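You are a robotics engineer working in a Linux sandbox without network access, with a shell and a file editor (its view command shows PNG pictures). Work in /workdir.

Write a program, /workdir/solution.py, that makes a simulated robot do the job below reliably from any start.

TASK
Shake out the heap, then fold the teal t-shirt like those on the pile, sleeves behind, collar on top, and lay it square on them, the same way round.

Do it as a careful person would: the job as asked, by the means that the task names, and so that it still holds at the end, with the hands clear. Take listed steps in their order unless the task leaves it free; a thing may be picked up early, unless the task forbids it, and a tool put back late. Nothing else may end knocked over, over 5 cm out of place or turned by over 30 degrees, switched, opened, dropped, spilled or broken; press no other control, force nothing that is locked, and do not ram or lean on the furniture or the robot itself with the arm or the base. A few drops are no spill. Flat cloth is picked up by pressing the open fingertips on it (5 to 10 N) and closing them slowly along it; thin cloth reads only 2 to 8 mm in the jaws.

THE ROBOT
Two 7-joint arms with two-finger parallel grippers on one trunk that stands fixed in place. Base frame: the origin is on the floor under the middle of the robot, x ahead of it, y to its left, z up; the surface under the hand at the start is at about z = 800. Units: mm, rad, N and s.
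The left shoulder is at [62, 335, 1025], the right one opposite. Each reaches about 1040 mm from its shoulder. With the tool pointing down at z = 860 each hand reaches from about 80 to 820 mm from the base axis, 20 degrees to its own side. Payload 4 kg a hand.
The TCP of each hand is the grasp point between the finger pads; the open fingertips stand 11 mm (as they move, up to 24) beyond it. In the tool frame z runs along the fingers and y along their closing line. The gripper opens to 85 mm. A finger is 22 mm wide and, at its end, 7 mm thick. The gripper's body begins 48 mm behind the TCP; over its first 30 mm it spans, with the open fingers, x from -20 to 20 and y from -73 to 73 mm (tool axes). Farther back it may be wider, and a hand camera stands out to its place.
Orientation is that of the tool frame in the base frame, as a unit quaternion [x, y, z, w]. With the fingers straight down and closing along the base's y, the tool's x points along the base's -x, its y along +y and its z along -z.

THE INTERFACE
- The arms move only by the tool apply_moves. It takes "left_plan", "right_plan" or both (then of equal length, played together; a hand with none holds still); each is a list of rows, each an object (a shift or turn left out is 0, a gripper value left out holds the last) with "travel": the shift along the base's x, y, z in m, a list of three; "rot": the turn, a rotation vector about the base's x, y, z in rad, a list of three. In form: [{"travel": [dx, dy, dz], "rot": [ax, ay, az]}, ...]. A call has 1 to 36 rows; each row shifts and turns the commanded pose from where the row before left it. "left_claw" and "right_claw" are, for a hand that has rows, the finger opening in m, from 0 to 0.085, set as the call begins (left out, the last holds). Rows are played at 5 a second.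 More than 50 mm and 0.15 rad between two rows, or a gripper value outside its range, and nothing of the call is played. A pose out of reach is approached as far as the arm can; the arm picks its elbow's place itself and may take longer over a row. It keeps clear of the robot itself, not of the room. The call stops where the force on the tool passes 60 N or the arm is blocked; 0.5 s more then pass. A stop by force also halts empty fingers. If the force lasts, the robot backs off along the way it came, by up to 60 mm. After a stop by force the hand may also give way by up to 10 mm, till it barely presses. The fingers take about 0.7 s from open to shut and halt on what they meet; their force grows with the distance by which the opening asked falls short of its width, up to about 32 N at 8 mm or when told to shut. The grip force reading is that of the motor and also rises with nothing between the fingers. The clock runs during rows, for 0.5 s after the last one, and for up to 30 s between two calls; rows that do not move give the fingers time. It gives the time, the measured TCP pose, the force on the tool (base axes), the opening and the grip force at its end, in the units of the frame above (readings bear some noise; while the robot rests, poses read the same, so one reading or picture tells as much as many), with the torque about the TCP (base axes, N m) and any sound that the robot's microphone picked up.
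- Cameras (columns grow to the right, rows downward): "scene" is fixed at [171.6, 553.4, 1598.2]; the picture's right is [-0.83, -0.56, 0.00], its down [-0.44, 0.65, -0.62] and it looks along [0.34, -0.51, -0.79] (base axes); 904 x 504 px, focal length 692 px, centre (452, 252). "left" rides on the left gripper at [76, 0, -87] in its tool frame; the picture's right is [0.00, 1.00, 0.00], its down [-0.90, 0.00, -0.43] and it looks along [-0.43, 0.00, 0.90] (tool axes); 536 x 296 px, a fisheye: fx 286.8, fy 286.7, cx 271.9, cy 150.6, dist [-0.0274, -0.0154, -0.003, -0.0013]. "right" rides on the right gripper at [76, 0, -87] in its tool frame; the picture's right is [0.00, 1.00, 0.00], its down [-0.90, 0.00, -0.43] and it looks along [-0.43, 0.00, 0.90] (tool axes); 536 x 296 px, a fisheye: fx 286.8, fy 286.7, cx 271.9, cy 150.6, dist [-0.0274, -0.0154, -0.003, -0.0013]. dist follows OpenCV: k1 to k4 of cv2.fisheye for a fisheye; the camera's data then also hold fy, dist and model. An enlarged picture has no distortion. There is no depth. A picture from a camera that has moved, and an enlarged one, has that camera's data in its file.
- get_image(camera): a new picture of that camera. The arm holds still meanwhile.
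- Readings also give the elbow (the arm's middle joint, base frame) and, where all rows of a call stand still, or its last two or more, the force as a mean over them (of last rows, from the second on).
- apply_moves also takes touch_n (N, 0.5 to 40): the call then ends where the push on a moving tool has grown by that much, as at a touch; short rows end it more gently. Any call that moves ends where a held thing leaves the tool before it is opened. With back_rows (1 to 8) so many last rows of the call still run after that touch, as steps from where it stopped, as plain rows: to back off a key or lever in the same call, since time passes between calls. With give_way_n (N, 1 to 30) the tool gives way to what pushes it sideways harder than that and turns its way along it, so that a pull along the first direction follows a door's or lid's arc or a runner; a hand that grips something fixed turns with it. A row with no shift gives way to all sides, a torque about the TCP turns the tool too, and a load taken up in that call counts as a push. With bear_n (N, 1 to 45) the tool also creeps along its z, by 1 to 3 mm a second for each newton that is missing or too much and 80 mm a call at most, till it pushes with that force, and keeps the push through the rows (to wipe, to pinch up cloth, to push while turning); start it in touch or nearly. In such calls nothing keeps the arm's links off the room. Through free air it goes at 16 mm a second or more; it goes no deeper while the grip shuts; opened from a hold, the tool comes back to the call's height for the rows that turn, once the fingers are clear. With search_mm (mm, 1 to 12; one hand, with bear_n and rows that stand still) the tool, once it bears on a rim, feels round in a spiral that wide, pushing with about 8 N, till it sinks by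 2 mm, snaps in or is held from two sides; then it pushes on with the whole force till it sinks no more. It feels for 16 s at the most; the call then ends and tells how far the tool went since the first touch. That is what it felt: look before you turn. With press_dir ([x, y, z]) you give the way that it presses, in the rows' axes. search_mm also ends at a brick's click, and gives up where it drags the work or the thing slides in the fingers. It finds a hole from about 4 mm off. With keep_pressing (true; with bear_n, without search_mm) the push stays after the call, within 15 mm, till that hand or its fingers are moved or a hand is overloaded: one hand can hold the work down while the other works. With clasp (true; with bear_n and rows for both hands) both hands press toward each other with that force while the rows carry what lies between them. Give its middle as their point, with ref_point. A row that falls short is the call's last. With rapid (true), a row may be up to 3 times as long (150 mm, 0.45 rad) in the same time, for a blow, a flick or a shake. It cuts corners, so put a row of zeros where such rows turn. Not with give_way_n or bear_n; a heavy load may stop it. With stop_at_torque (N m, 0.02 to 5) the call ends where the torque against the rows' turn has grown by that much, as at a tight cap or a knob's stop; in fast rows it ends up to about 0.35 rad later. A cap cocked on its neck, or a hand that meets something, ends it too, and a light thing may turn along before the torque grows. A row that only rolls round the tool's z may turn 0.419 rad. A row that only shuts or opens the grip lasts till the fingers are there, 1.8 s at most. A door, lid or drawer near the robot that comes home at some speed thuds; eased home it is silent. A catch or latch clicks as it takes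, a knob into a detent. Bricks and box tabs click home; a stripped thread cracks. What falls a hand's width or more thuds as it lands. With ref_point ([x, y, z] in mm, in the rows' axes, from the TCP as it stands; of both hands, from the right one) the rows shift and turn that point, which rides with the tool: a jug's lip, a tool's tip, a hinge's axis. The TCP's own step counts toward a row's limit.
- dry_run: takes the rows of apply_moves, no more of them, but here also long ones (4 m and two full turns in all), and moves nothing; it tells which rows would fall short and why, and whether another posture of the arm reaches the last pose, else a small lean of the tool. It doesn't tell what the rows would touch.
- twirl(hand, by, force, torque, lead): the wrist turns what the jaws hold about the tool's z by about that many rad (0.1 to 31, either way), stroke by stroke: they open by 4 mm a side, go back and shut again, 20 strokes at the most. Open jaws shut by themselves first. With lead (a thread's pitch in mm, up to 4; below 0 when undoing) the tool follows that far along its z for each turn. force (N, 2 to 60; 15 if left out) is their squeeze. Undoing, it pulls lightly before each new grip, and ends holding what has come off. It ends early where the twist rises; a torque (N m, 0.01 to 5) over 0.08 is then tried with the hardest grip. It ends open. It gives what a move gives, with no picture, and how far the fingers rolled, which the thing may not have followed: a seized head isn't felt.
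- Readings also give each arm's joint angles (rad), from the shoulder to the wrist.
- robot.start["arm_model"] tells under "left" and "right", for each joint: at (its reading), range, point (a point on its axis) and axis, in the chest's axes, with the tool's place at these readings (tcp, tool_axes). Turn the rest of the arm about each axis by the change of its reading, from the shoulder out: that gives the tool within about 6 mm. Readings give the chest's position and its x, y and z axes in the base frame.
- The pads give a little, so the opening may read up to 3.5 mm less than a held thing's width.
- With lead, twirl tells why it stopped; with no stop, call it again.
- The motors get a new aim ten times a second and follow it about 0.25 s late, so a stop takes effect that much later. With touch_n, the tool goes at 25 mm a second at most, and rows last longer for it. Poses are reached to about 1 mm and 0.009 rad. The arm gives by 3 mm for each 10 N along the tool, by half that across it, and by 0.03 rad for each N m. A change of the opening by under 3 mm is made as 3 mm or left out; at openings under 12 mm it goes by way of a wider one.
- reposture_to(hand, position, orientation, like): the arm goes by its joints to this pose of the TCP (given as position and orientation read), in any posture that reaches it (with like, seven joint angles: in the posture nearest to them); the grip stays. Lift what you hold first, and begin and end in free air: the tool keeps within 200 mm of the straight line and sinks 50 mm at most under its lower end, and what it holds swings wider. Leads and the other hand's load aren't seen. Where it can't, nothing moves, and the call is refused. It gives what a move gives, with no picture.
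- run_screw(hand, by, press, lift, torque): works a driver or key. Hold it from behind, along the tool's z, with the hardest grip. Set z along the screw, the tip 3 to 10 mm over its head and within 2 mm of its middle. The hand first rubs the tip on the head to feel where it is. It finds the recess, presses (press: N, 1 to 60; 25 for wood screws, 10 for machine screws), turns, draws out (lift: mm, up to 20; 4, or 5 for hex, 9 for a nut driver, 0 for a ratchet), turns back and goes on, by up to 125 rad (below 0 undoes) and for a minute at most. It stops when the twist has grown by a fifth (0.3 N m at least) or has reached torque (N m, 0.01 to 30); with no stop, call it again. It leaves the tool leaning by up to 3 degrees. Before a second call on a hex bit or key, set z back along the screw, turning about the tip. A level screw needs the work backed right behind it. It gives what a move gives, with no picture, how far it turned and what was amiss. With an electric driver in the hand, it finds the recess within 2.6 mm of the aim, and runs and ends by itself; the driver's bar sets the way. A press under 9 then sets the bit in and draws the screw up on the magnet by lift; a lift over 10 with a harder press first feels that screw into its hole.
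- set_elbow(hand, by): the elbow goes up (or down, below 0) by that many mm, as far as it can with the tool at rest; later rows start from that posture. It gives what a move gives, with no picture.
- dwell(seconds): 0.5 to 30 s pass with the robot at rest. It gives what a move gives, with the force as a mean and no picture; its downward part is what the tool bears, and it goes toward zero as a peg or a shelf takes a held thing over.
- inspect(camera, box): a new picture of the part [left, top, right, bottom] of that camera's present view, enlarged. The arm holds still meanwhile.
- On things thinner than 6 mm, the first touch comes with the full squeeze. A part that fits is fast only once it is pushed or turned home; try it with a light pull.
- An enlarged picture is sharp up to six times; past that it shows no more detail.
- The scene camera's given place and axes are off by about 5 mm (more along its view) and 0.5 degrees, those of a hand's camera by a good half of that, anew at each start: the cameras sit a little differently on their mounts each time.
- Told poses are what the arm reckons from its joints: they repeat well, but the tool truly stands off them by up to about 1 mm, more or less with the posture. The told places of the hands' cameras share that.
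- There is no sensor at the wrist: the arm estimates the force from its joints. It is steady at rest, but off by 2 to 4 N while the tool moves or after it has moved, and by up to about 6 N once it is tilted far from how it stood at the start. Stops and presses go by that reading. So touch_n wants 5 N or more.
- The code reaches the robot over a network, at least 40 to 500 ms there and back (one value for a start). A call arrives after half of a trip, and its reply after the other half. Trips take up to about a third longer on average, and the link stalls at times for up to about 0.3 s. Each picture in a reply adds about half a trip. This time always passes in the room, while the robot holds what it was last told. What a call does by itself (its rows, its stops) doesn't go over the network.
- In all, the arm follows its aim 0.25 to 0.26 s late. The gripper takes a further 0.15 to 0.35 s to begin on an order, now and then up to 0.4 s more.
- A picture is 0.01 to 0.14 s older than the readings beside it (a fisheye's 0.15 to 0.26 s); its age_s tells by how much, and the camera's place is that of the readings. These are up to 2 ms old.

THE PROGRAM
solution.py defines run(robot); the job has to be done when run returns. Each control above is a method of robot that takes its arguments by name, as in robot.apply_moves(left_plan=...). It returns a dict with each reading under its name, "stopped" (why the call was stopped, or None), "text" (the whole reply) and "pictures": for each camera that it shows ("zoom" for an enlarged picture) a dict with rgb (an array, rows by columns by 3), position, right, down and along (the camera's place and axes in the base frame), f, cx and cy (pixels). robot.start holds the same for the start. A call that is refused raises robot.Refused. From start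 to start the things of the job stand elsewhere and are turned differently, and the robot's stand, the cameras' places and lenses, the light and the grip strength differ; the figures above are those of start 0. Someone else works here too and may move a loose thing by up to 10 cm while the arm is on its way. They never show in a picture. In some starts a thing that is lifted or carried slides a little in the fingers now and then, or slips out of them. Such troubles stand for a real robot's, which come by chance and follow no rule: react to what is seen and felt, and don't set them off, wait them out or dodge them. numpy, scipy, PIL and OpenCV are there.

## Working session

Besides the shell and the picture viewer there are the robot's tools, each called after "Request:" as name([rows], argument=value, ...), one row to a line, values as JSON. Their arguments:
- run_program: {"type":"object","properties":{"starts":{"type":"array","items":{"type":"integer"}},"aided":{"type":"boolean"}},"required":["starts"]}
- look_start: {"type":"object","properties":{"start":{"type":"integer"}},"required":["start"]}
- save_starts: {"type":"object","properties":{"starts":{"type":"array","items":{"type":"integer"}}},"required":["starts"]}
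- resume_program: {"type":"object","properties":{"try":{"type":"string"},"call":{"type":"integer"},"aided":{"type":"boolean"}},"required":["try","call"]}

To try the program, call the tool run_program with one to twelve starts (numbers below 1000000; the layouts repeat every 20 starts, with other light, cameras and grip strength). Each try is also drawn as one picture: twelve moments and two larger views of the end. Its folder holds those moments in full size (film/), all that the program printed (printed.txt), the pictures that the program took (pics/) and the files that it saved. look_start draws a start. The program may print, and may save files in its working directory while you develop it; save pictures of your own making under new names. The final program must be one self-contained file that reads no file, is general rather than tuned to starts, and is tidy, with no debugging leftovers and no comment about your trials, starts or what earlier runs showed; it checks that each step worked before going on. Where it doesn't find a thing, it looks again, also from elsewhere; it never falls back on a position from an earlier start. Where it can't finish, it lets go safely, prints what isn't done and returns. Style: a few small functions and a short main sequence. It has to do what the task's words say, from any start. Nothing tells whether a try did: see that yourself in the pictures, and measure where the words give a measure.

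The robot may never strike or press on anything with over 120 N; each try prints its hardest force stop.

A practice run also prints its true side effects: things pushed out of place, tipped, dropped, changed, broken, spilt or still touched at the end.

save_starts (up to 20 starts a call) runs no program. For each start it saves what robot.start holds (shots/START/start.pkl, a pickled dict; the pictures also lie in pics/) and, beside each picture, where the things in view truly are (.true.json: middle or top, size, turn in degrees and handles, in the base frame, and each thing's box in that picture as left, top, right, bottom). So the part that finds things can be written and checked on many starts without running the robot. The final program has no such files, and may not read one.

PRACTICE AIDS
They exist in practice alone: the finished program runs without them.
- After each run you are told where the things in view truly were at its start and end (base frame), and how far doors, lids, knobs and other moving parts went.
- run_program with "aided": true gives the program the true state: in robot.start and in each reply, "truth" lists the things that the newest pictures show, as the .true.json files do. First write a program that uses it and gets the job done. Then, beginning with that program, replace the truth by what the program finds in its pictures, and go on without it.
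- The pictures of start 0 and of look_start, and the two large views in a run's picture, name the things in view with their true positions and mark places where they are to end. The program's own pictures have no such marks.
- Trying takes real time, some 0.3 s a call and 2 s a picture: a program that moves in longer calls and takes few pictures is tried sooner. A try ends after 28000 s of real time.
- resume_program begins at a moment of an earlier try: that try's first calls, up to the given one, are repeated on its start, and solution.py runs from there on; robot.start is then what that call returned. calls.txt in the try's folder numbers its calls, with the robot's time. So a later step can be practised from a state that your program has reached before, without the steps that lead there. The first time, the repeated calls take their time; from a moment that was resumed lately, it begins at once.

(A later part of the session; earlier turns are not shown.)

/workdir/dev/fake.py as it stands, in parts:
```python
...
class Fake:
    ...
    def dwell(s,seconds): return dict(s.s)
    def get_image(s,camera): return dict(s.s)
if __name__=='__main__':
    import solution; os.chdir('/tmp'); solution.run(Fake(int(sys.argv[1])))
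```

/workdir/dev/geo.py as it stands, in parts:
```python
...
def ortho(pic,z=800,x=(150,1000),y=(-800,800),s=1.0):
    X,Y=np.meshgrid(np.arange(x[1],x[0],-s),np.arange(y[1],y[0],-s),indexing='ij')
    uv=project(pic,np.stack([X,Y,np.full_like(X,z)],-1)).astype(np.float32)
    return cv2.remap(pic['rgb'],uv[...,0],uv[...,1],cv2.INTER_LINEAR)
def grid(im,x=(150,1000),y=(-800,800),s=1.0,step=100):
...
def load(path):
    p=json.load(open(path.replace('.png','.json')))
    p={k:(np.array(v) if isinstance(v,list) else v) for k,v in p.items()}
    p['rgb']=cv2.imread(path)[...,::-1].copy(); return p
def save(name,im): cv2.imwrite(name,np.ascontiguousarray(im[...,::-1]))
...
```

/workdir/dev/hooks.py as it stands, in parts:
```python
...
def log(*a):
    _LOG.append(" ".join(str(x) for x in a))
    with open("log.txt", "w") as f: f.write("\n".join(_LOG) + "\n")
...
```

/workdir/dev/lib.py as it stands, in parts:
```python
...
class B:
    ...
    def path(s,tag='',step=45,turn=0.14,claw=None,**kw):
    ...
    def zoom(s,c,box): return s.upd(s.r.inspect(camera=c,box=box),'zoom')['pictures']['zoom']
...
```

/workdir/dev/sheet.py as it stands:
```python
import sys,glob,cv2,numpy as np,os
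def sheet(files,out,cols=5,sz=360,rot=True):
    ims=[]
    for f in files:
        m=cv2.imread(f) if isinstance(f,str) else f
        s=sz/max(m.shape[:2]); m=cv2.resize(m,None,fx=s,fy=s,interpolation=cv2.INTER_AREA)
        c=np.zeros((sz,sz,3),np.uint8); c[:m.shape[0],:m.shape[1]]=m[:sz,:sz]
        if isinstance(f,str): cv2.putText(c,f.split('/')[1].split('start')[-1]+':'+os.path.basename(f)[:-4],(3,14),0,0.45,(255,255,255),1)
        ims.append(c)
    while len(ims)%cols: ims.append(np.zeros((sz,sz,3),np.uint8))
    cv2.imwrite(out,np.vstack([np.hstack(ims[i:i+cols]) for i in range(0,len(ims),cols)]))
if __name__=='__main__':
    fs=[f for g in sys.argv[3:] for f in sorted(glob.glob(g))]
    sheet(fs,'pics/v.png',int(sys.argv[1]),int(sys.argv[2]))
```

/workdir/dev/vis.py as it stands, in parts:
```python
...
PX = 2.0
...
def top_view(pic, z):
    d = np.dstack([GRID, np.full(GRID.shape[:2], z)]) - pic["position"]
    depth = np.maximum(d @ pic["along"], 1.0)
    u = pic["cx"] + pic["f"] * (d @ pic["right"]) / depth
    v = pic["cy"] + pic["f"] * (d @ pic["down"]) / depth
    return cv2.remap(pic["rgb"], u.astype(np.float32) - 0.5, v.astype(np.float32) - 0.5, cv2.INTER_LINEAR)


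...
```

View /workdir/pics/v.png

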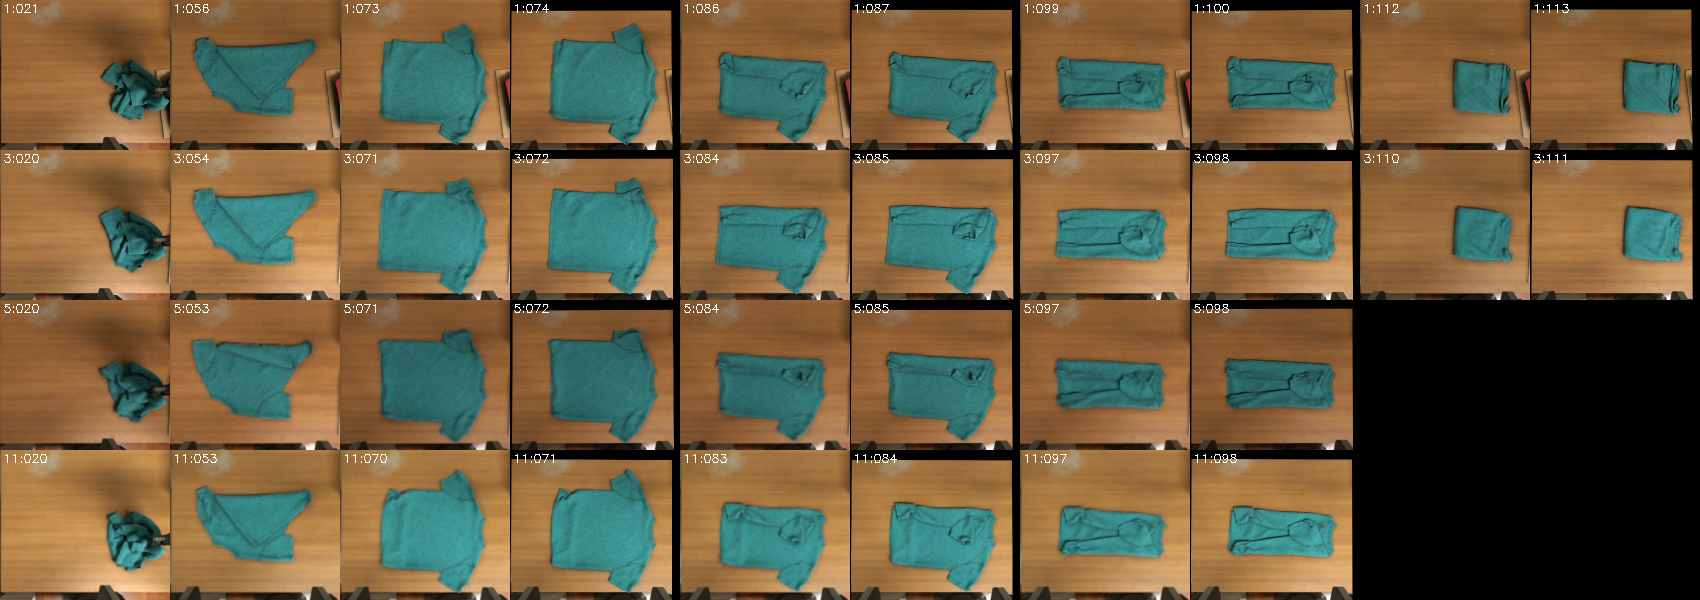

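```bash
cd /workdir && ls runs/007_start1/pics/*.png | tail -12; grep -v '^      q' runs/007_start1/log.txt | cut -c1-210 | tail -32; python3 - <<'E'
import sys,glob; sys.path.insert(0,'dev')
from sheet import sheet
fs=[]
for k in (1,3,5,11):
    z=sorted(glob.glob(f'runs/007_start{k}/pics/*zoom.png')); s=sorted(glob.glob(f'runs/007_start{k}/pics/*scene.png'))[1:]
    fs+=[z[-4]]+s[:2]+[s[-2]]+[z[-1]]
sheet(fs,'pics/v.png',5,390)
E
```

```text
runs/007_start1/pics/087_zoom.png
runs/007_start1/pics/099_zoom.png
runs/007_start1/pics/100_zoom.png
runs/007_start1/pics/112_zoom.png
runs/007_start1/pics/113_zoom.png
runs/007_start1/pics/117_zoom.png
runs/007_start1/pics/120_zoom.png
runs/007_start1/pics/127_scene.png
runs/007_start1/pics/129_scene.png
runs/007_start1/pics/131_scene.png
runs/007_start1/pics/136_zoom.png
runs/007_start1/pics/137_scene.png
#84 t=207.3 w=1906 apply_m reach<look L[391, 230, 1310, 25, 0, 0] f[1, 1, 0] o84.7 R[420, -249, 1179, 25, 0, 0] f[0, 0, 0] o84.7  
#86 t=208.6 w=1910 inspect picture<look L[391, 230, 1310, 25, 0, 0] f[1, 1, 0] o84.7 R[420, -249, 1179, 25, 0, 0] f[0, 0, -1] o84.7  
   TRUTH {'own_corners': [[420.0, -23.0, 806.0], [541.0, -24.0, 802.0], [486.0, 105.0, 819.0], [541.0, 107.0, 811.0]], 'neck': [518.0, 13.0, 803.0], 'lies_open': 0.29, 'top_z': 840.0, 'corners': [[418.0, 186.0,
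#87 t=208.6 w=1912 inspect close_view<fold_and_stack L[391, 230, 1310, 25, 0, 0] f[1, 1, 0] o84.7 R[420, -249, 1179, 25, 0, 0] f[0, 0, -1] o84.7  
   TRUTH {'own_corners': [[420.0, -23.0, 806.0], [541.0, -24.0, 802.0], [486.0, 105.0, 819.0], [541.0, 107.0, 811.0]], 'neck': [518.0, 13.0, 803.0], 'lies_open': 0.29, 'top_z': 840.0, 'corners': [[418.0, 186.0,
#88 t=210.7 w=1913 apply_m reach<find_pile L[391, 229, 1310, 25, 0, 0] f[0, 1, 1] o84.7 R[420, -181, 1180, 25, 0, 0] f[-1, -2, 0] o84.7  
#90 t=211.9 w=1916 inspect picture<find_pile L[391, 230, 1310, 25, 0, 0] f[0, 1, 0] o84.7 R[420, -181, 1180, 25, 0, 0] f[-1, -1, 0] o84.7  
   TRUTH {'own_corners': [[420.0, -23.0, 806.0], [541.0, -24.0, 802.0], [486.0, 105.0, 819.0], [541.0, 107.0, 811.0]], 'neck': [518.0, 13.0, 803.0], 'lies_open': 0.29, 'top_z': 840.0, 'corners': [[418.0, 186.0,
#91 t=214.4 w=1920 apply_m reach<find_pile L[391, 230, 1310, 25, 0, 0] f[0, 0, 0] o84.7 R[420, -319, 1180, 25, 0, 0] f[0, 0, 0] o84.7  
#93 t=215.8 w=1923 inspect picture<find_pile L[391, 230, 1310, 25, 0, 0] f[0, 0, 0] o84.7 R[420, -319, 1180, 25, 0, 0] f[0, 0, 0] o84.7  
   TRUTH {'own_corners': [[420.0, -23.0, 806.0], [541.0, -24.0, 802.0], [486.0, 105.0, 819.0], [541.0, 107.0, 811.0]], 'neck': [518.0, 13.0, 803.0], 'lies_open': 0.29, 'top_z': 840.0, 'corners': [[418.0, 186.0,
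PILE [ 453. -163.] 7.3 840 [217. 184.]
#94 t=220.3 w=1927 apply_m reach<pinch L[437, -21, 895, 26, -2, -3] f[1, 2, -1] o46.1 R[577, -23, 891, 0, 0, -3] f[-1, 1, 1] o46.1  
#95 t=221.7 w=1932 apply_m pinch<lay_on_pile L[437, -21, 820, 26, -1, -3] f[0, 1, 0] o46.1 R[577, -21, 815, 0, 0, -3] f[0, 0, 1] o46.1  
#96 t=224.1 w=1956 apply_m pinch<lay_on_pile L[437, -22, 806, 26, -1, -3] f[0, 1, 6] o46.1 R[577, -20, 805, 0, 0, -3] f[0, -1, 7] o46.3  
#97 t=226.0 w=1990 apply_m pinch<lay_on_pile L[437, -22, 808, 26, -1, -3] f[2, 3, 7] o3.6 R[578, -20, 807, 0, 0, -3] f[0, 0, 8] o2.4  
#98 t=229.4 w=2030 apply_m carry_pair<lay_on_pile L[396, 109, 1123, 21, -14, -3] f[1, 3, -1] o3.6 R[536, 109, 1122, 13, 12, -3] f[-1, 0, -1] o2.4  
#99 t=229.4 w=2034 get_ima debug_view<lay_on_pile L[396, 109, 1123, 21, -14, -3] f[1, 3, -1] o3.6 R[536, 109, 1122, 13, 12, -3] f[-1, 0, -1] o2.4  
   TRUTH {'own_corners': [[385.0, 110.0, 1127.0], [540.0, 76.0, 1107.0], [458.0, 59.0, 830.0], [504.0, 90.0, 822.0]], 'neck': [522.0, -1.0, 805.0], 'lies_open': 0.2, 'top_z': 1134.0, 'corners': [[377.0, 130.0, 
#100 t=234.8 w=2073 apply_m carry_pair<lay_on_pile L[340, -107, 1111, 2, -3, -86] f[0, 2, -1] o3.6 R[358, -247, 1110, 0, 0, -86] f[1, 0, 1] o2.4  
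#101 t=234.8 w=2077 get_ima debug_view<lay_on_pile L[340, -107, 1111, 2, -3, -86] f[0, 2, -1] o3.6 R[358, -247, 1110, 0, 0, -86] f[1, 0, 1] o2.4  
   TRUTH {'own_corners': [[337.0, -96.0, 1119.0], [370.0, -245.0, 1090.0], [377.0, -57.0, 824.0], [419.0, -79.0, 819.0]], 'neck': [456.0, -41.0, 805.0], 'lies_open': 0.22, 'top_z': 1126.0, 'corners': [[304.0, -
#102 t=239.1 w=2116 apply_m carry_pair<lay_on_pile L[543, -81, 859, 3, -3, -86] f[0, 4, 2] o3.6 R[561, -222, 858, 0, 0, -86] f[0, -2, 1] o2.4  
#103 t=239.1 w=2120 get_ima debug_view<lay_on_pile L[543, -81, 859, 3, -3, -86] f[0, 4, 2] o3.6 R[561, -222, 858, 0, 0, -86] f[0, -2, 1] o2.4  
   TRUTH {'own_corners': [[540.0, -70.0, 866.0], [534.0, -228.0, 849.0], [378.0, -55.0, 819.0], [419.0, -78.0, 819.0]], 'neck': [456.0, -39.0, 803.0], 'lies_open': 0.32, 'top_z': 893.0, 'corners': [[332.0, -24.
#104 t=241.4 w=2140 apply_m let_go<lay_on_pile L[543, -80, 859, 3, -3, -86] f[0, 3, 2] o46.1 R[560, -222, 858, 0, 0, -86] f[0, -4, 0] o46.3  
#105 t=242.7 w=2152 apply_m let_go<lay_on_pile L[542, -80, 928, 3, -3, -86] f[0, 4, 1] o46.1 R[560, -222, 929, 0, 0, -86] f[0, -4, -1] o46.3  
#106 t=245.6 w=2156 apply_m reach<fold_and_stack L[391, 229, 1310, 24, 0, 0] f[1, 2, 0] o84.7 R[421, -249, 1180, 25, 0, 0] f[-1, -1, 0] o85.2  
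#108 t=246.9 w=2160 inspect picture<fold_and_stack L[391, 229, 1310, 24, 0, 0] f[1, 2, 0] o84.7 R[421, -249, 1180, 25, 0, 0] f[-1, -1, 0] o85.2  
   TRUTH {'own_corners': [[548.0, -68.0, 861.0], [528.0, -231.0, 849.0], [378.0, -55.0, 818.0], [419.0, -78.0, 819.0]], 'neck': [456.0, -39.0, 803.0], 'lies_open': 0.33, 'top_z': 894.0, 'corners': [[332.0, -23.
#109 t=246.9 w=2161 get_ima debug_view<fold_and_stack L[391, 229, 1310, 24, 0, 0] f[1, 2, 0] o84.7 R[421, -249, 1180, 25, 0, 0] f[-1, -1, 0] o85.2  
   TRUTH {'own_corners': [[548.0, -68.0, 861.0], [528.0, -231.0, 849.0], [378.0, -55.0, 818.0], [419.0, -78.0, 819.0]], 'neck': [456.0, -39.0, 803.0], 'lies_open': 0.33, 'top_z': 894.0, 'corners': [[332.0, -23.
```

View /workdir/pics/v.png

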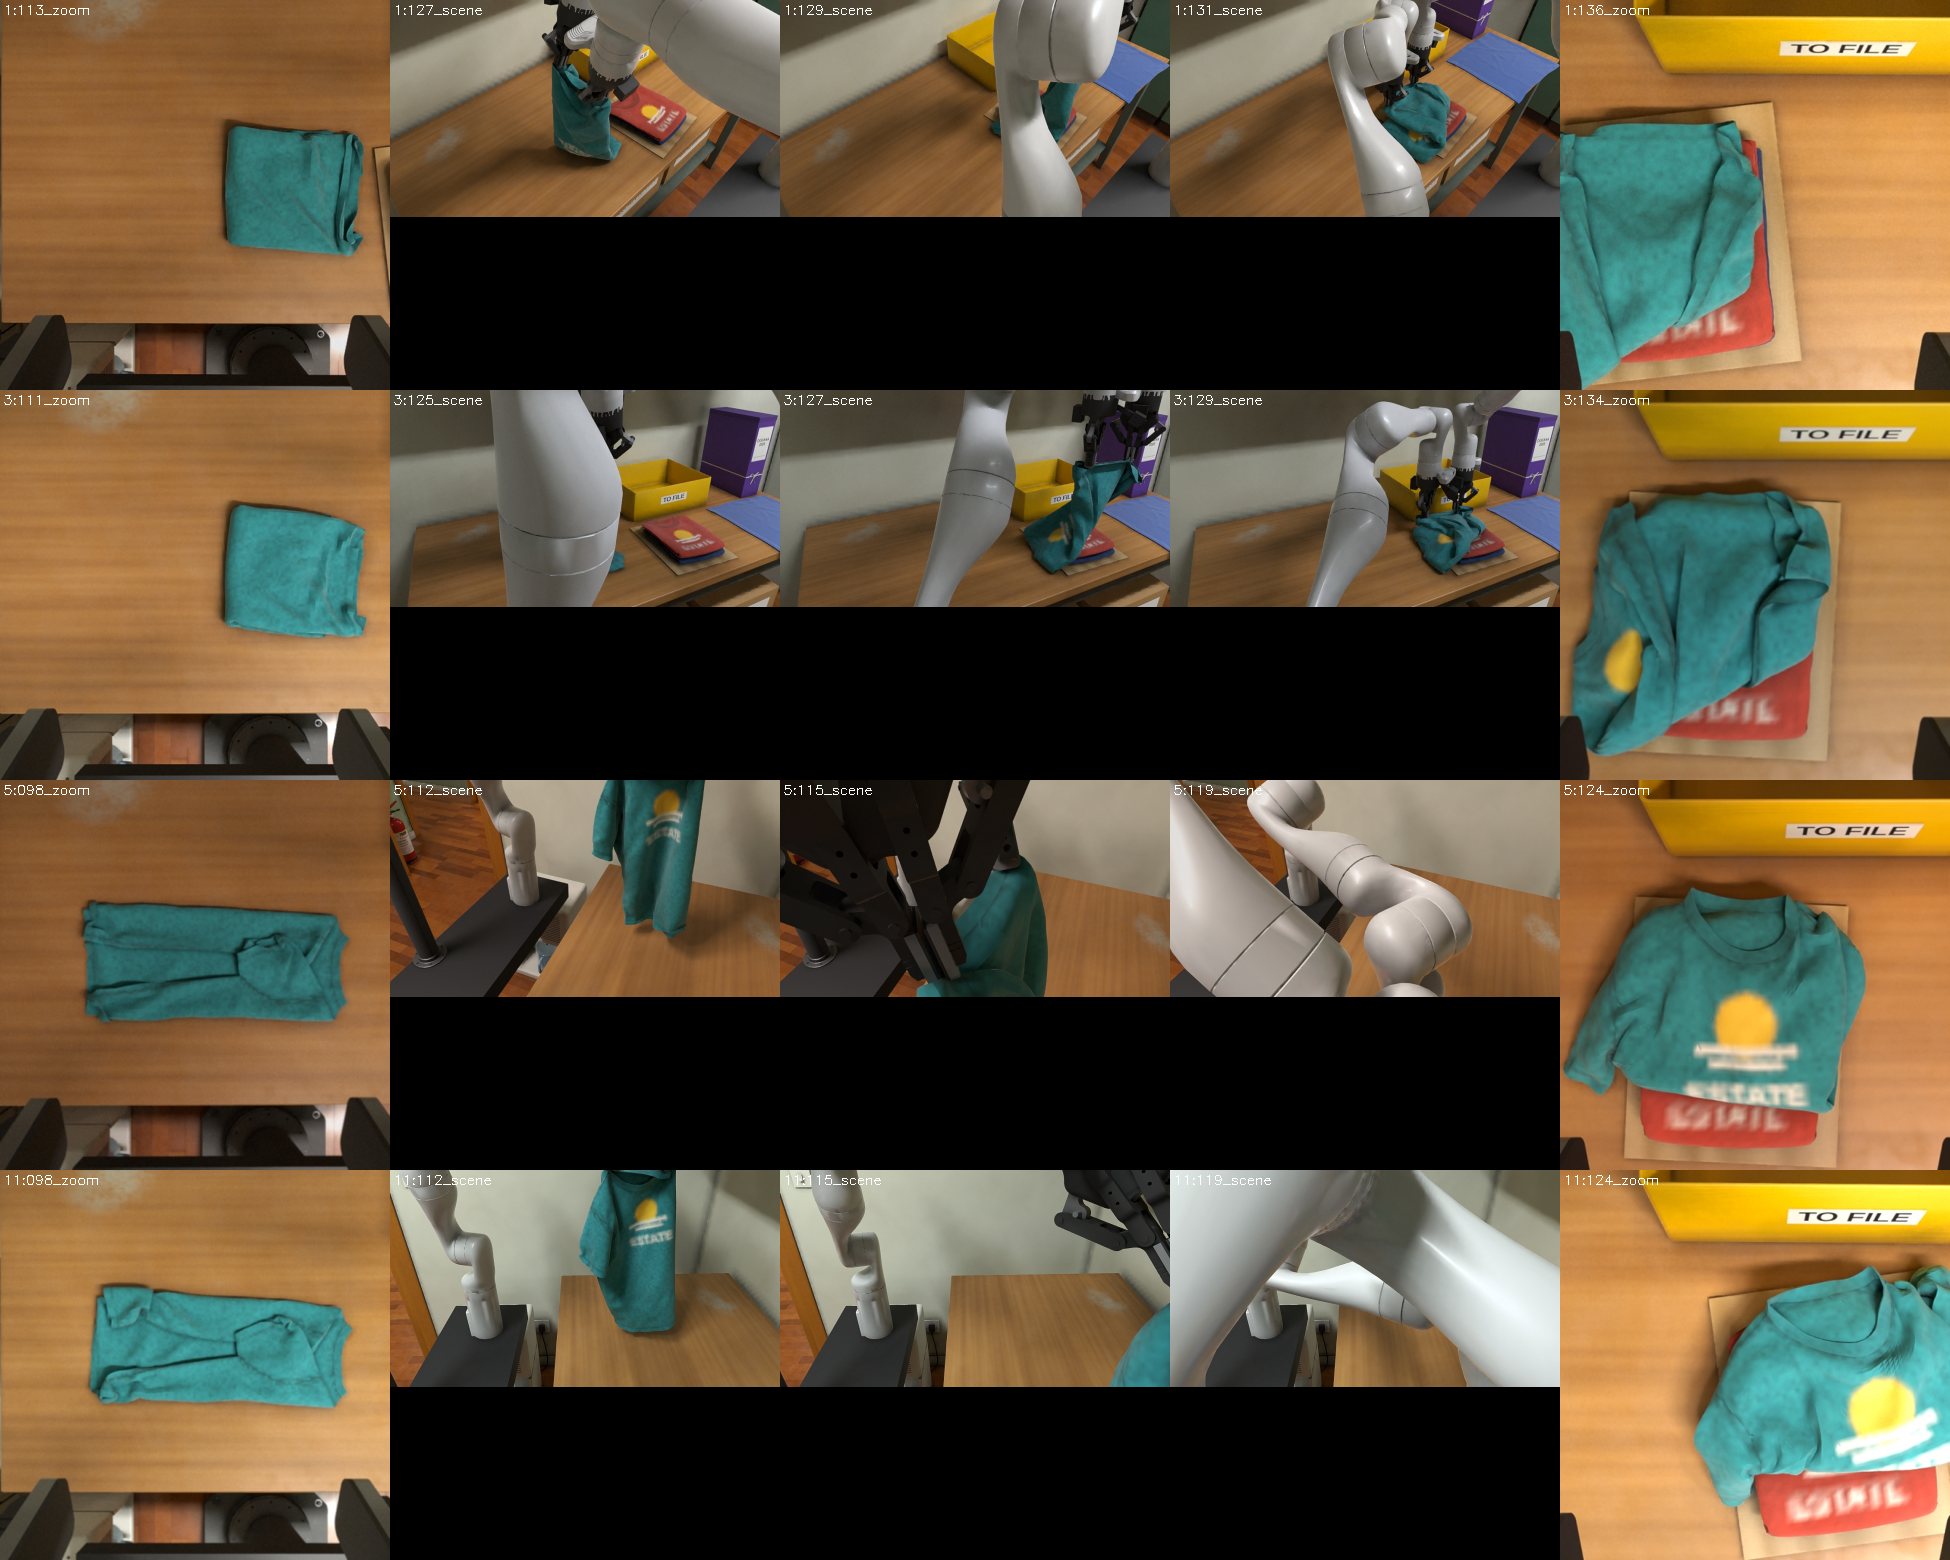

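```bash
cd /workdir && cat > dev/tops.py <<'E'
import sys,glob,os; sys.path.insert(0,'dev')
from geo import load,save
from vis import *
def tile(f,sz,z=805,x=(260,800),y=(-90,550)):
    p=load(f); v=top_view(p,z)
    v=v[int((x[0]-180)/PX):int((x[1]-180)/PX),int((y[0]+560)/PX):int((y[1]+560)/PX)][::-1,::-1]
    v=cv2.resize(v,(sz,int(sz*v.shape[0]/v.shape[1])),interpolation=cv2.INTER_AREA)
    cv2.putText(v,f.split('/')[1].split('start')[-1]+':'+os.path.basename(f)[:3],(3,12),0,0.4,(255,255,255),1)
    return v
def rows(run,starts,sz=200,skip=1,n=9,**kw):
    R=[]
    for s in starts:
        fs=[f for f in sorted(glob.glob(f'runs/{run}_start{s}/pics/*zoom.png')) if load(f)['position'][1]>0 and load(f)['f']<300][skip:][:n]
        T=[tile(f,sz,**kw) for f in fs]
        if T: R.append(T)
    m=max(map(len,R))
    save('pics/v.png',np.vstack([np.hstack(T+[T[0]*0]*(m-len(T))) for T in R]))
if __name__=='__main__':
    rows(sys.argv[1],sys.argv[2].split(','),int(sys.argv[3]),int(sys.argv[4]),int(sys.argv[5]))
E
python3 dev/tops.py 007 1,0,2,4,6,8,9,10 215 2 9
```

```text
(no output)
```

View /workdir/pics/v.png

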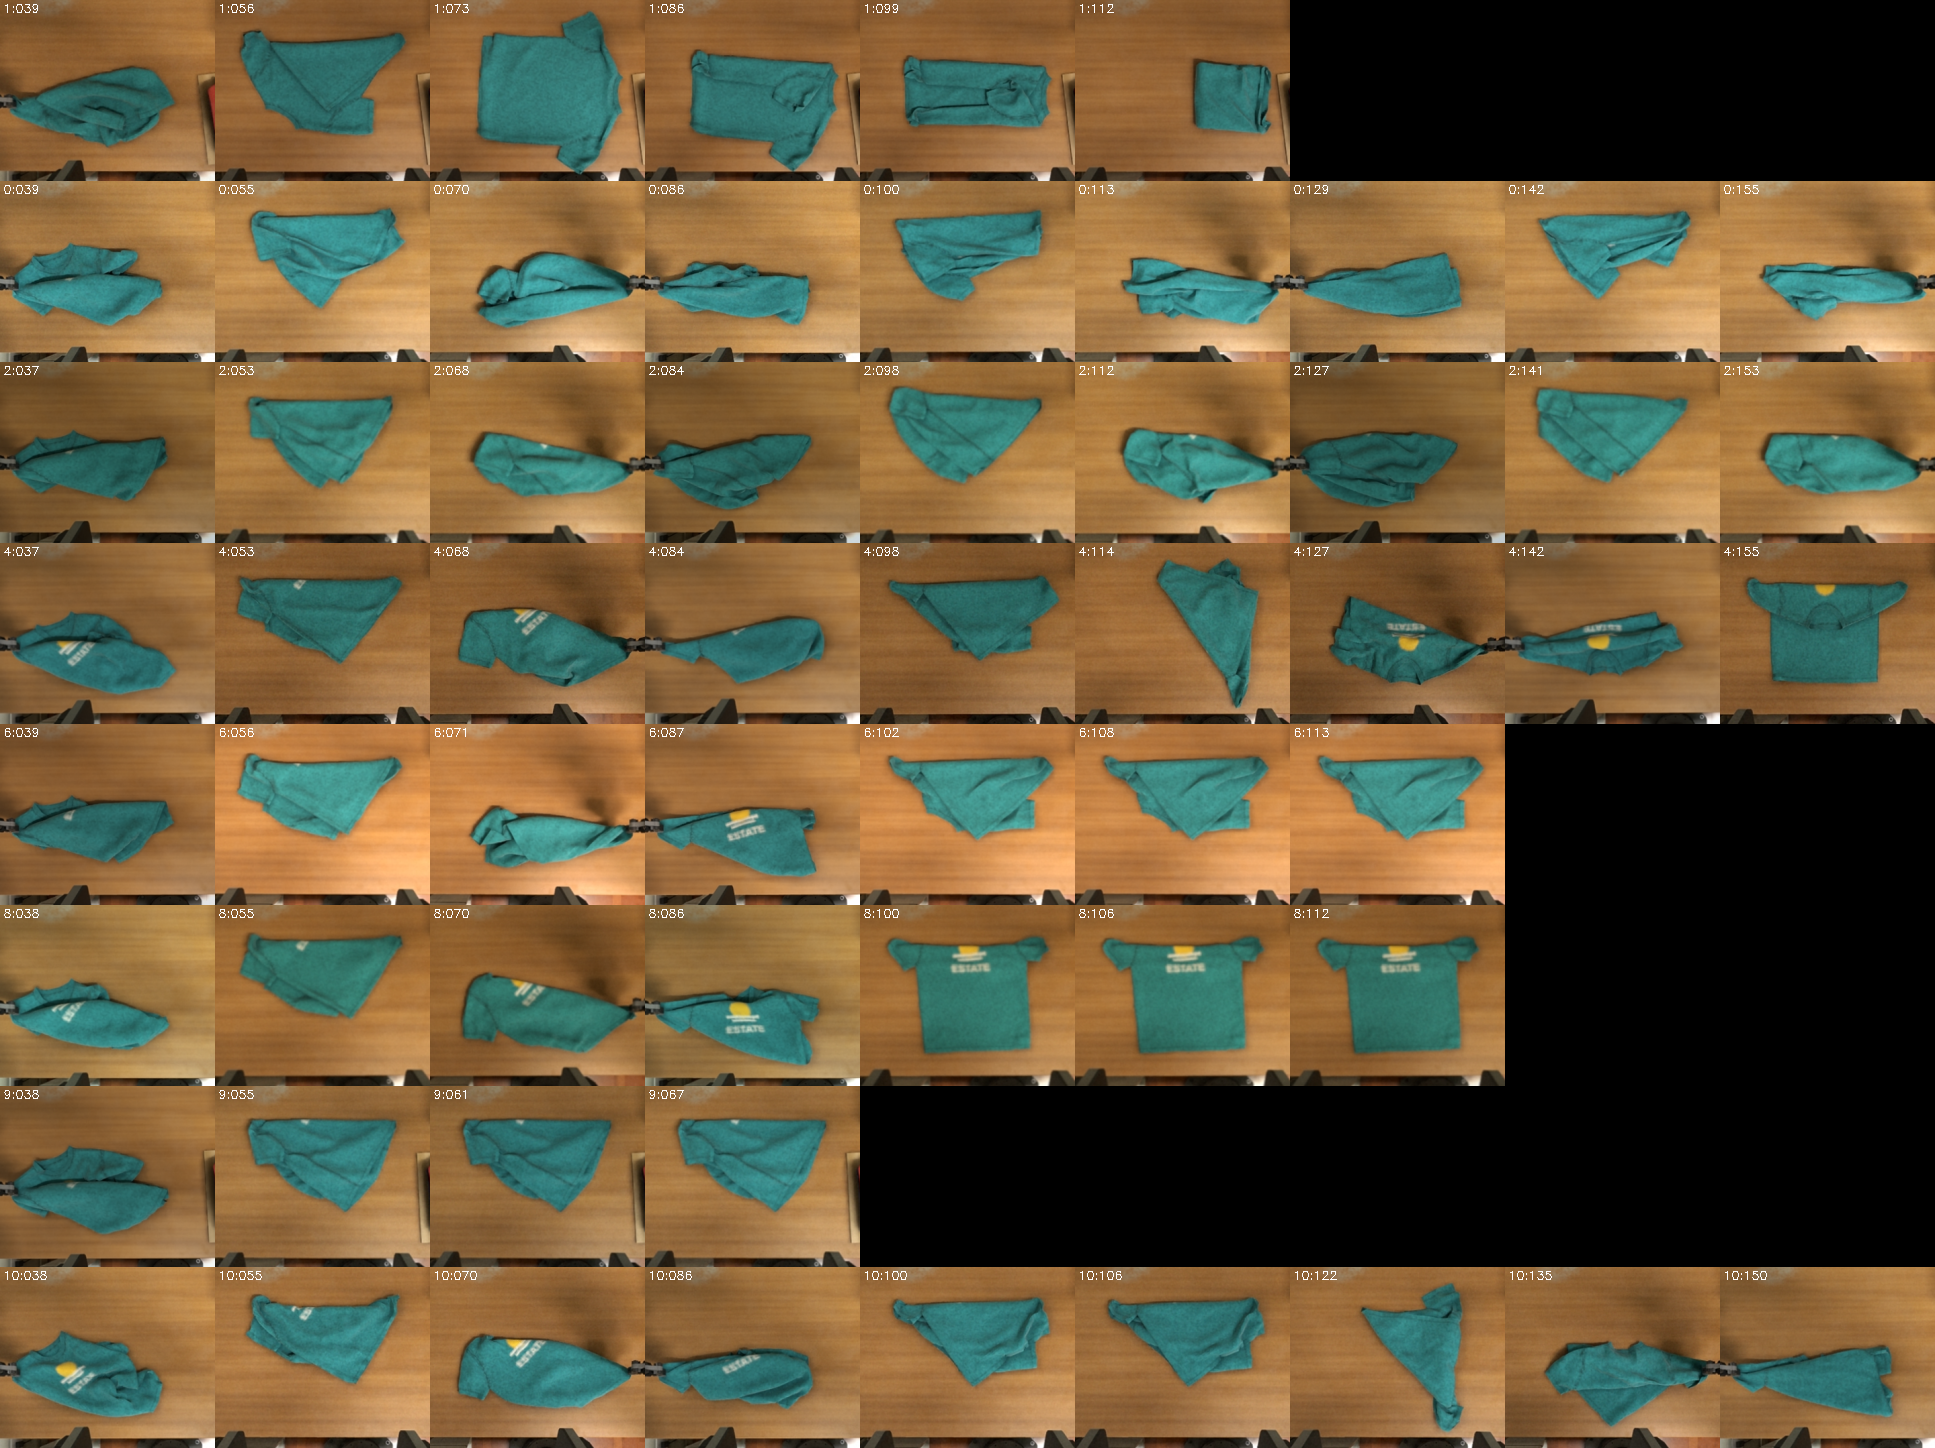

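```bash
cd /workdir && python3 - <<'E'
import sys,glob; sys.path.insert(0,'dev')
from tops import *
import re,ast
def looks(run,k):
    d=f'runs/{run}_start{k}'; L=open(d+'/log.txt').read().split('\n'); fs=sorted(glob.glob(d+'/pics/*zoom.png')); i0=0; out=[]
    for i,l in enumerate(L):
        if ' inspect ' in l:
            f=fs[i0]; i0+=1
            if 'picture<look' in l and 'TRUTH' in L[i+1]: out.append((f,ast.literal_eval(L[i+1].split('TRUTH')[1].strip())))
    return out
T=[]
for k in (2,10):
    for f,t in looks('007',k)[(6 if k==2 else 4):][:7]:
        v=tile(f,270); sc=270/640
        for p,c in zip(t['own_corners']+[t['neck']],[(255,0,0),(255,0,0),(255,255,255),(255,255,255),(255,0,255)]):
            cv2.circle(v,(int((550-p[1])*sc),int((800-p[0])*sc)),3,c,-1)
        T.append(v)
while len(T)%7: T.append(T[0]*0)
save('pics/v.png',np.vstack([np.hstack(T[i:i+7]) for i in range(0,len(T),7)]))
E
grep -n 'pinch<spread\|FIT\|carry_pair<spread' runs/007_start2/log.txt | cut -c1-170 | sed -n 6,24p
```

```text
421:FIT 84208 False 0.591 [516. 165. 224.] 0.949 [572. 311. 135.  -0. 107.]
424:#222 t=479.2 w=4248 apply_m pinch<spread L[659, 470, 807, 0, 0, -159] f[-1, 0, 1] o40.1 R[434, 232, 809, 7, 17, 70] f[0, 1, 0] o40.1  
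426:#223 t=481.0 w=4261 apply_m pinch<spread L[660, 470, 804, 0, 0, -159] f[0, 0, 7] o40.5 R[436, 234, 804, 7, 17, 70] f[-1, 0, 7] o40.5  
428:#224 t=486.6 w=4323 apply_m pinch<spread L[660, 469, 805, 0, 0, -159] f[0, -1, 7] o4.4 R[437, 234, 806, 7, 17, 70] f[2, 0, 6] o2.7  
430:#225 t=489.9 w=4364 apply_m carry_pair<spread L[469, 355, 1294, 18, 1, -115] f[-2, 1, 0] o4.1 R[468, 45, 1294, 22, 20, 113] f[0, 0, -3] o2.7  
434:#227 t=497.5 w=4430 apply_m carry_pair<spread L[371, 410, 1170, 25, 6, -25] f[-1, 0, 1] o4.1 R[679, 411, 1172, 47, 57, 203] f[-2, 2, -1] o2.4  
436:#228 t=501.1 w=4449 apply_m carry_pair<spread L[371, 50, 809, 19, -17, -25] f[0, 0, 3] o4.1 R[679, 49, 808, 7, 4, 204] f[0, 0, 0] o2.4  
446:FIT 120284 False 0.847 [544.  86. 274.] 0.884 [530.  91. 271.  96. 292.]
449:#235 t=519.9 w=4481 apply_m pinch<spread L[394, 36, 812, 25, -9, -21] f[0, 0, 2] o40.1 R[713, 64, 810, 12, 6, 28] f[0, 0, -1] o40.1  
451:#236 t=521.7 w=4490 apply_m pinch<spread L[394, 36, 807, 25, -9, -21] f[-1, 1, 7] o40.5 R[715, 65, 806, 13, 7, 28] f[-1, -1, 6] o40.5  
453:#237 t=523.1 w=4499 apply_m pinch<spread L[396, 36, 809, 25, -9, -21] f[1, 1, 8] o3.7 R[714, 67, 807, 13, 7, 28] f[0, 2, 7] o4.1  
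455:#238 t=527.6 w=4527 apply_m carry_pair<spread L[469, 355, 1296, 18, 1, -116] f[0, 0, 0] o3.1 R[469, 44, 1292, 22, 21, -67] f[0, 2, -1] o3.7  
459:#240 t=536.2 w=4574 apply_m carry_pair<spread L[372, 410, 1170, 25, 6, -27] f[-1, 1, 1] o3.1 R[679, 411, 1169, 48, 57, 22] f[-1, 0, 0] o3.7  
461:#241 t=540.0 w=4598 apply_m carry_pair<spread L[371, 49, 810, 19, -18, -26] f[0, 2, 4] o3.1 R[678, 49, 808, 7, 4, 22] f[0, 0, -1] o3.7  
471:FIT 111520 False 0.786 [512.  78. 268.] 0.889 [518.  66. 270. -98.  23.]
549:FIT 104024 True 0.719 [519. 155. 221.] 0.921 [523. 155. 221.   2. 165.]
552:#289 t=634.2 w=5065 apply_m pinch<spread L[385, 243, 810, 5, -17, -73] f[-1, 0, 1] o40.1 R[602, 10, 807, 0, 0, -25] f[0, 0, 0] o39.4  
554:#290 t=636.1 w=5075 apply_m pinch<spread L[387, 243, 805, 6, -17, -73] f[-1, 0, 7] o40.5 R[603, 10, 801, 1, 1, -25] f[-2, -1, 6] o40.1  
556:#291 t=637.5 w=5082 apply_m pinch<spread L[388, 244, 806, 6, -17, -73] f[0, -1, 8] o2.4 R[604, 12, 803, 1, 1, -25] f[1, 0, 8] o2.7  
```

View /workdir/pics/v.png

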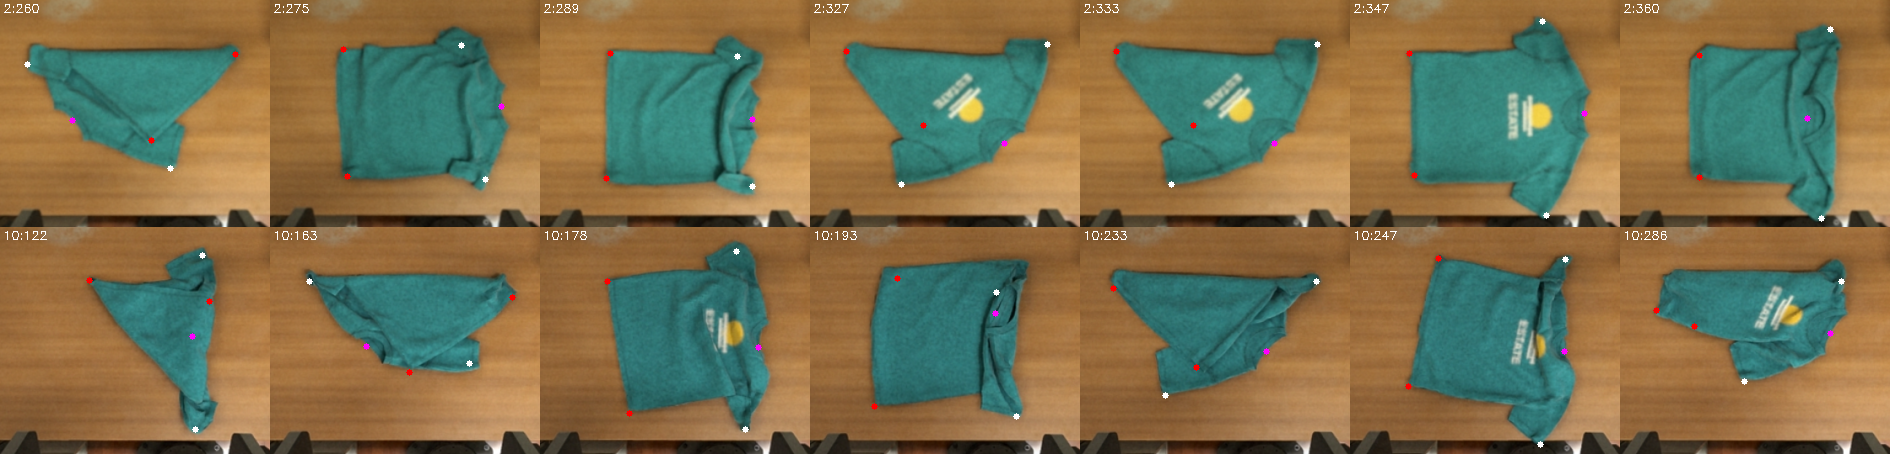

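```bash
cd /workdir && cp solution.py dev/sol007.py && cat > solution.py <<'E'
import time,datetime,os
def run(robot):
    t=datetime.datetime.now()
    for i in range(3): robot.dwell(seconds=10)
    print(t, datetime.datetime.now(), robot.start["time"], os.cpu_count())
E
```

```text
(no output)
```

Request:
resume_program(try="007_start1", call=2)

```text
start 1: the program ran to its end; ended at 50 s after 3 calls; force stops 0; side effects: none; picture: runs/008_start1/film.png
truly, at the start (base frame, mm): teal t-shirt middle [484.0, 141.0, 832.0], its own corners (two of the hem, then the upper outer ends) [[563.0, 146.0, 801.0], [491.0, 137.0, 801.0], [435.0, 239.0, 801.0], [539.0, 64.0, 801.0]], the middle of its top edge [400.0, 163.0, 805.0], 20% lying open; folded red t-shirt middle [455.0, -168.0, 837.0], turned -83.0 degrees; folded blue t-shirt middle [459.0, -168.0, 816.0], turned -84.0 degrees; shirt board middle [455.0, -171.0, 803.0], turned -83.0 degrees
truly, at the end (base frame, mm): teal t-shirt middle [484.0, 141.0, 832.0], its own corners (two of the hem, then the upper outer ends) [[563.0, 146.0, 801.0], [491.0, 137.0, 801.0], [435.0, 239.0, 801.0], [539.0, 64.0, 801.0]], the middle of its top edge [400.0, 163.0, 805.0], 20% lying open; folded red t-shirt middle [455.0, -168.0, 837.0], turned -83.0 degrees; folded blue t-shirt middle [459.0, -168.0, 816.0], turned -84.0 degrees; shirt board middle [455.0, -171.0, 803.0], turned -83.0 degrees
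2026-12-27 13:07:41.113436 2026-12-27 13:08:07.486986 17.3 2
```

Request:
resume_program(try="007_start3", call=2)

```text
start 3: the program ran to its end; ended at 50 s after 3 calls; force stops 0; side effects: none; picture: runs/009_start3/film.png
truly, at the start (base frame, mm): teal t-shirt middle [484.0, 141.0, 832.0], its own corners (two of the hem, then the upper outer ends) [[563.0, 145.0, 801.0], [491.0, 137.0, 801.0], [435.0, 239.0, 801.0], [539.0, 64.0, 801.0]], the middle of its top edge [400.0, 163.0, 805.0], 20% lying open; folded red t-shirt middle [458.0, -216.0, 837.0], turned -93.0 degrees; folded blue t-shirt middle [459.0, -223.0, 816.0], turned -94.0 degrees; shirt board middle [458.0, -218.0, 803.0], turned -93.0 degrees
truly, at the end (base frame, mm): teal t-shirt middle [484.0, 141.0, 832.0], its own corners (two of the hem, then the upper outer ends) [[563.0, 145.0, 801.0], [491.0, 137.0, 801.0], [435.0, 239.0, 801.0], [539.0, 64.0, 801.0]], the middle of its top edge [400.0, 163.0, 805.0], 20% lying open; folded red t-shirt middle [458.0, -216.0, 837.0], turned -93.0 degrees; folded blue t-shirt middle [459.0, -223.0, 816.0], turned -94.0 degrees; shirt board middle [458.0, -218.0, 803.0], turned -93.0 degrees
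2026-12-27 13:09:22.662864 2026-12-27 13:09:47.659668 17.6 2
```

```bash
cd /workdir && python3 - <<'E'
import sys,glob; sys.path.insert(0,'dev')
from geo import *
T=[]
for f in ('007_start1/pics/100','007_start1/pics/113','007_start3/pics/098','007_start3/pics/111'):
    p=load(f'runs/{f}_zoom.png'); x=(380,660); y=(-60,440) if f[-3:] in('100','098') else (-60,260)
    T.append(grid(ortho(p,808,x,y,0.7),x,y,0.7,50))
save('pics/v.png',np.vstack([np.hstack(T[:2]),np.hstack(T[2:])]))
E
grep -A14 'EDGE' runs/007_start1/log.txt | grep -v '^      q' | cut -c1-250 | tail -12 | head -9; grep 'fold_hem\|fold_over' runs/007_start[13]/log.txt | cut -c1-200 | tail -22 | grep -v 'fold_side'
```

```text
#71 t=176.5 w=1677 apply_m let_go<fold_over L[467, 368, 811, 8, 1, -93] f[1, 1, 0] o28.3 R[544, 106, 809, -1, 0, 87] f[0, 0, 0] o28.3  
#72 t=177.7 w=1692 apply_m let_go<fold_over L[467, 369, 881, 8, 1, -93] f[0, 0, 0] o28.3 R[543, 106, 879, 0, 0, 87] f[0, -1, -1] o28.3  
--
EDGE [82.99759288 82.70105684] [ 97.49518841 104.51510165]
#77 t=189.4 w=1715 apply_m reach<pinch L[599, 408, 890, 0, 0, -3] f[0, 0, 0] o40.8 R[464, 403, 899, 42, 14, 18] f[0, 1, -2] o40.1  
#78 t=191.6 w=1732 apply_m pinch<fold_hem L[599, 408, 807, 0, 0, -3] f[0, 1, 1] o40.8 R[462, 406, 814, 42, 14, 18] f[1, 0, -2] o40.1  
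#79 t=193.6 w=1752 apply_m pinch<fold_hem L[599, 408, 805, 0, 0, -3] f[-1, 1, 8] o40.8 R[462, 407, 810, 42, 14, 18] f[1, -1, 7] o40.3  
#80 t=195.7 w=1778 apply_m pinch<fold_hem L[599, 407, 806, 0, 0, -3] f[0, 0, 7] o4.1 R[464, 407, 811, 43, 14, 18] f[2, -1, 7] o4.3  
HEM {'left': np.float64(399.88815284979614), 'right': np.float64(387.3442987222808)}
runs/007_start1/log.txt:#61 t=156.7 w=1523 apply_m let_go<fold_over L[580, 369, 880, 0, 0, -93] f[0, 0, 0] o27.6 R[489, 102, 883, 6, 5, 78] f[0, 0, -1] o27.6  
runs/007_start1/log.txt:#71 t=176.5 w=1677 apply_m let_go<fold_over L[467, 368, 811, 8, 1, -93] f[1, 1, 0] o28.3 R[544, 106, 809, -1, 0, 87] f[0, 0, 0] o28.3  
runs/007_start1/log.txt:#72 t=177.7 w=1692 apply_m let_go<fold_over L[467, 369, 881, 8, 1, -93] f[0, 0, 0] o28.3 R[543, 106, 879, 0, 0, 87] f[0, -1, -1] o28.3  
runs/007_start1/log.txt:#78 t=191.6 w=1732 apply_m pinch<fold_hem L[599, 408, 807, 0, 0, -3] f[0, 1, 1] o40.8 R[462, 406, 814, 42, 14, 18] f[1, 0, -2] o40.1  
runs/007_start1/log.txt:#79 t=193.6 w=1752 apply_m pinch<fold_hem L[599, 408, 805, 0, 0, -3] f[-1, 1, 8] o40.8 R[462, 407, 810, 42, 14, 18] f[1, -1, 7] o40.3  
runs/007_start1/log.txt:#80 t=195.7 w=1778 apply_m pinch<fold_hem L[599, 407, 806, 0, 0, -3] f[0, 0, 7] o4.1 R[464, 407, 811, 43, 14, 18] f[2, -1, 7] o4.3  
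runs/007_start1/log.txt:#81 t=200.5 w=1874 apply_m fold_over<fold_hem L[577, 9, 820, 0, 0, -3] f[0, 1, 1] o4.1 R[441, 18, 820, 18, 17, 18] f[0, 1, 1] o4.3  
runs/007_start1/log.txt:#82 t=202.0 w=1890 apply_m let_go<fold_over L[577, 9, 819, 0, 0, -3] f[0, 2, 0] o28.1 R[441, 19, 820, 18, 17, 19] f[0, 1, 0] o28.3  
runs/007_start1/log.txt:#83 t=203.9 w=1902 apply_m let_go<fold_over L[578, 9, 889, 0, 0, -3] f[1, 1, 0] o28.1 R[441, 19, 889, 19, 18, 18] f[0, 2, 0] o28.3  
runs/007_start3/log.txt:#60 t=144.8 w=1378 apply_m let_go<fold_over L[581, 367, 808, 0, 0, -93] f[0, 0, 0] o27.6 R[507, 93, 811, 4, 4, 86] f[-1, 1, -4] o28.4  
runs/007_start3/log.txt:#61 t=145.8 w=1388 apply_m let_go<fold_over L[582, 367, 879, 0, 0, -93] f[1, 0, -2] o27.6 R[507, 93, 881, 5, 4, 87] f[0, 2, -2] o28.4  
runs/007_start3/log.txt:#71 t=163.4 w=1498 apply_m let_go<fold_over L[472, 366, 811, 7, 1, -93] f[1, -1, 0] o28.4 R[552, 104, 810, 0, 0, 87] f[1, 1, 1] o28.0  
runs/007_start3/log.txt:#72 t=164.4 w=1514 apply_m let_go<fold_over L[471, 366, 880, 8, 0, -93] f[2, -1, 0] o28.4 R[552, 104, 880, 0, 0, 87] f[0, 1, -2] o28.0  
runs/007_start3/log.txt:#78 t=177.2 w=1546 apply_m pinch<fold_hem L[595, 410, 806, 0, 0, -48] f[2, 0, 0] o40.0 R[470, 422, 813, 25, 22, 41] f[0, 1, -4] o40.0  
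runs/007_start3/log.txt:#79 t=179.0 w=1569 apply_m pinch<fold_hem L[596, 409, 804, 0, 0, -48] f[0, 0, 7] o40.4 R[471, 423, 809, 26, 23, 42] f[-1, 0, 7] o40.4  
runs/007_start3/log.txt:#80 t=180.5 w=1593 apply_m pinch<fold_hem L[595, 408, 805, 0, 0, -48] f[-1, -1, 7] o4.0 R[475, 421, 811, 26, 23, 41] f[4, -1, 7] o2.8  
runs/007_start3/log.txt:#81 t=184.5 w=1660 apply_m fold_over<fold_hem L[573, 13, 818, 0, 0, -48] f[-1, -1, 2] o4.0 R[447, 17, 815, 18, 17, 41] f[1, 1, 1] o2.8  
runs/007_start3/log.txt:#82 t=186.0 w=1688 apply_m let_go<fold_over L[573, 13, 817, 0, 0, -48] f[0, -1, 1] o28.0 R[446, 17, 814, 18, 17, 41] f[1, 0, -1] o28.0  
runs/007_start3/log.txt:#83 t=187.8 w=1710 apply_m let_go<fold_over L[573, 13, 887, 0, 0, -48] f[1, -1, 0] o28.0 R[447, 18, 883, 19, 17, 42] f[1, 2, -4] o28.0  
```

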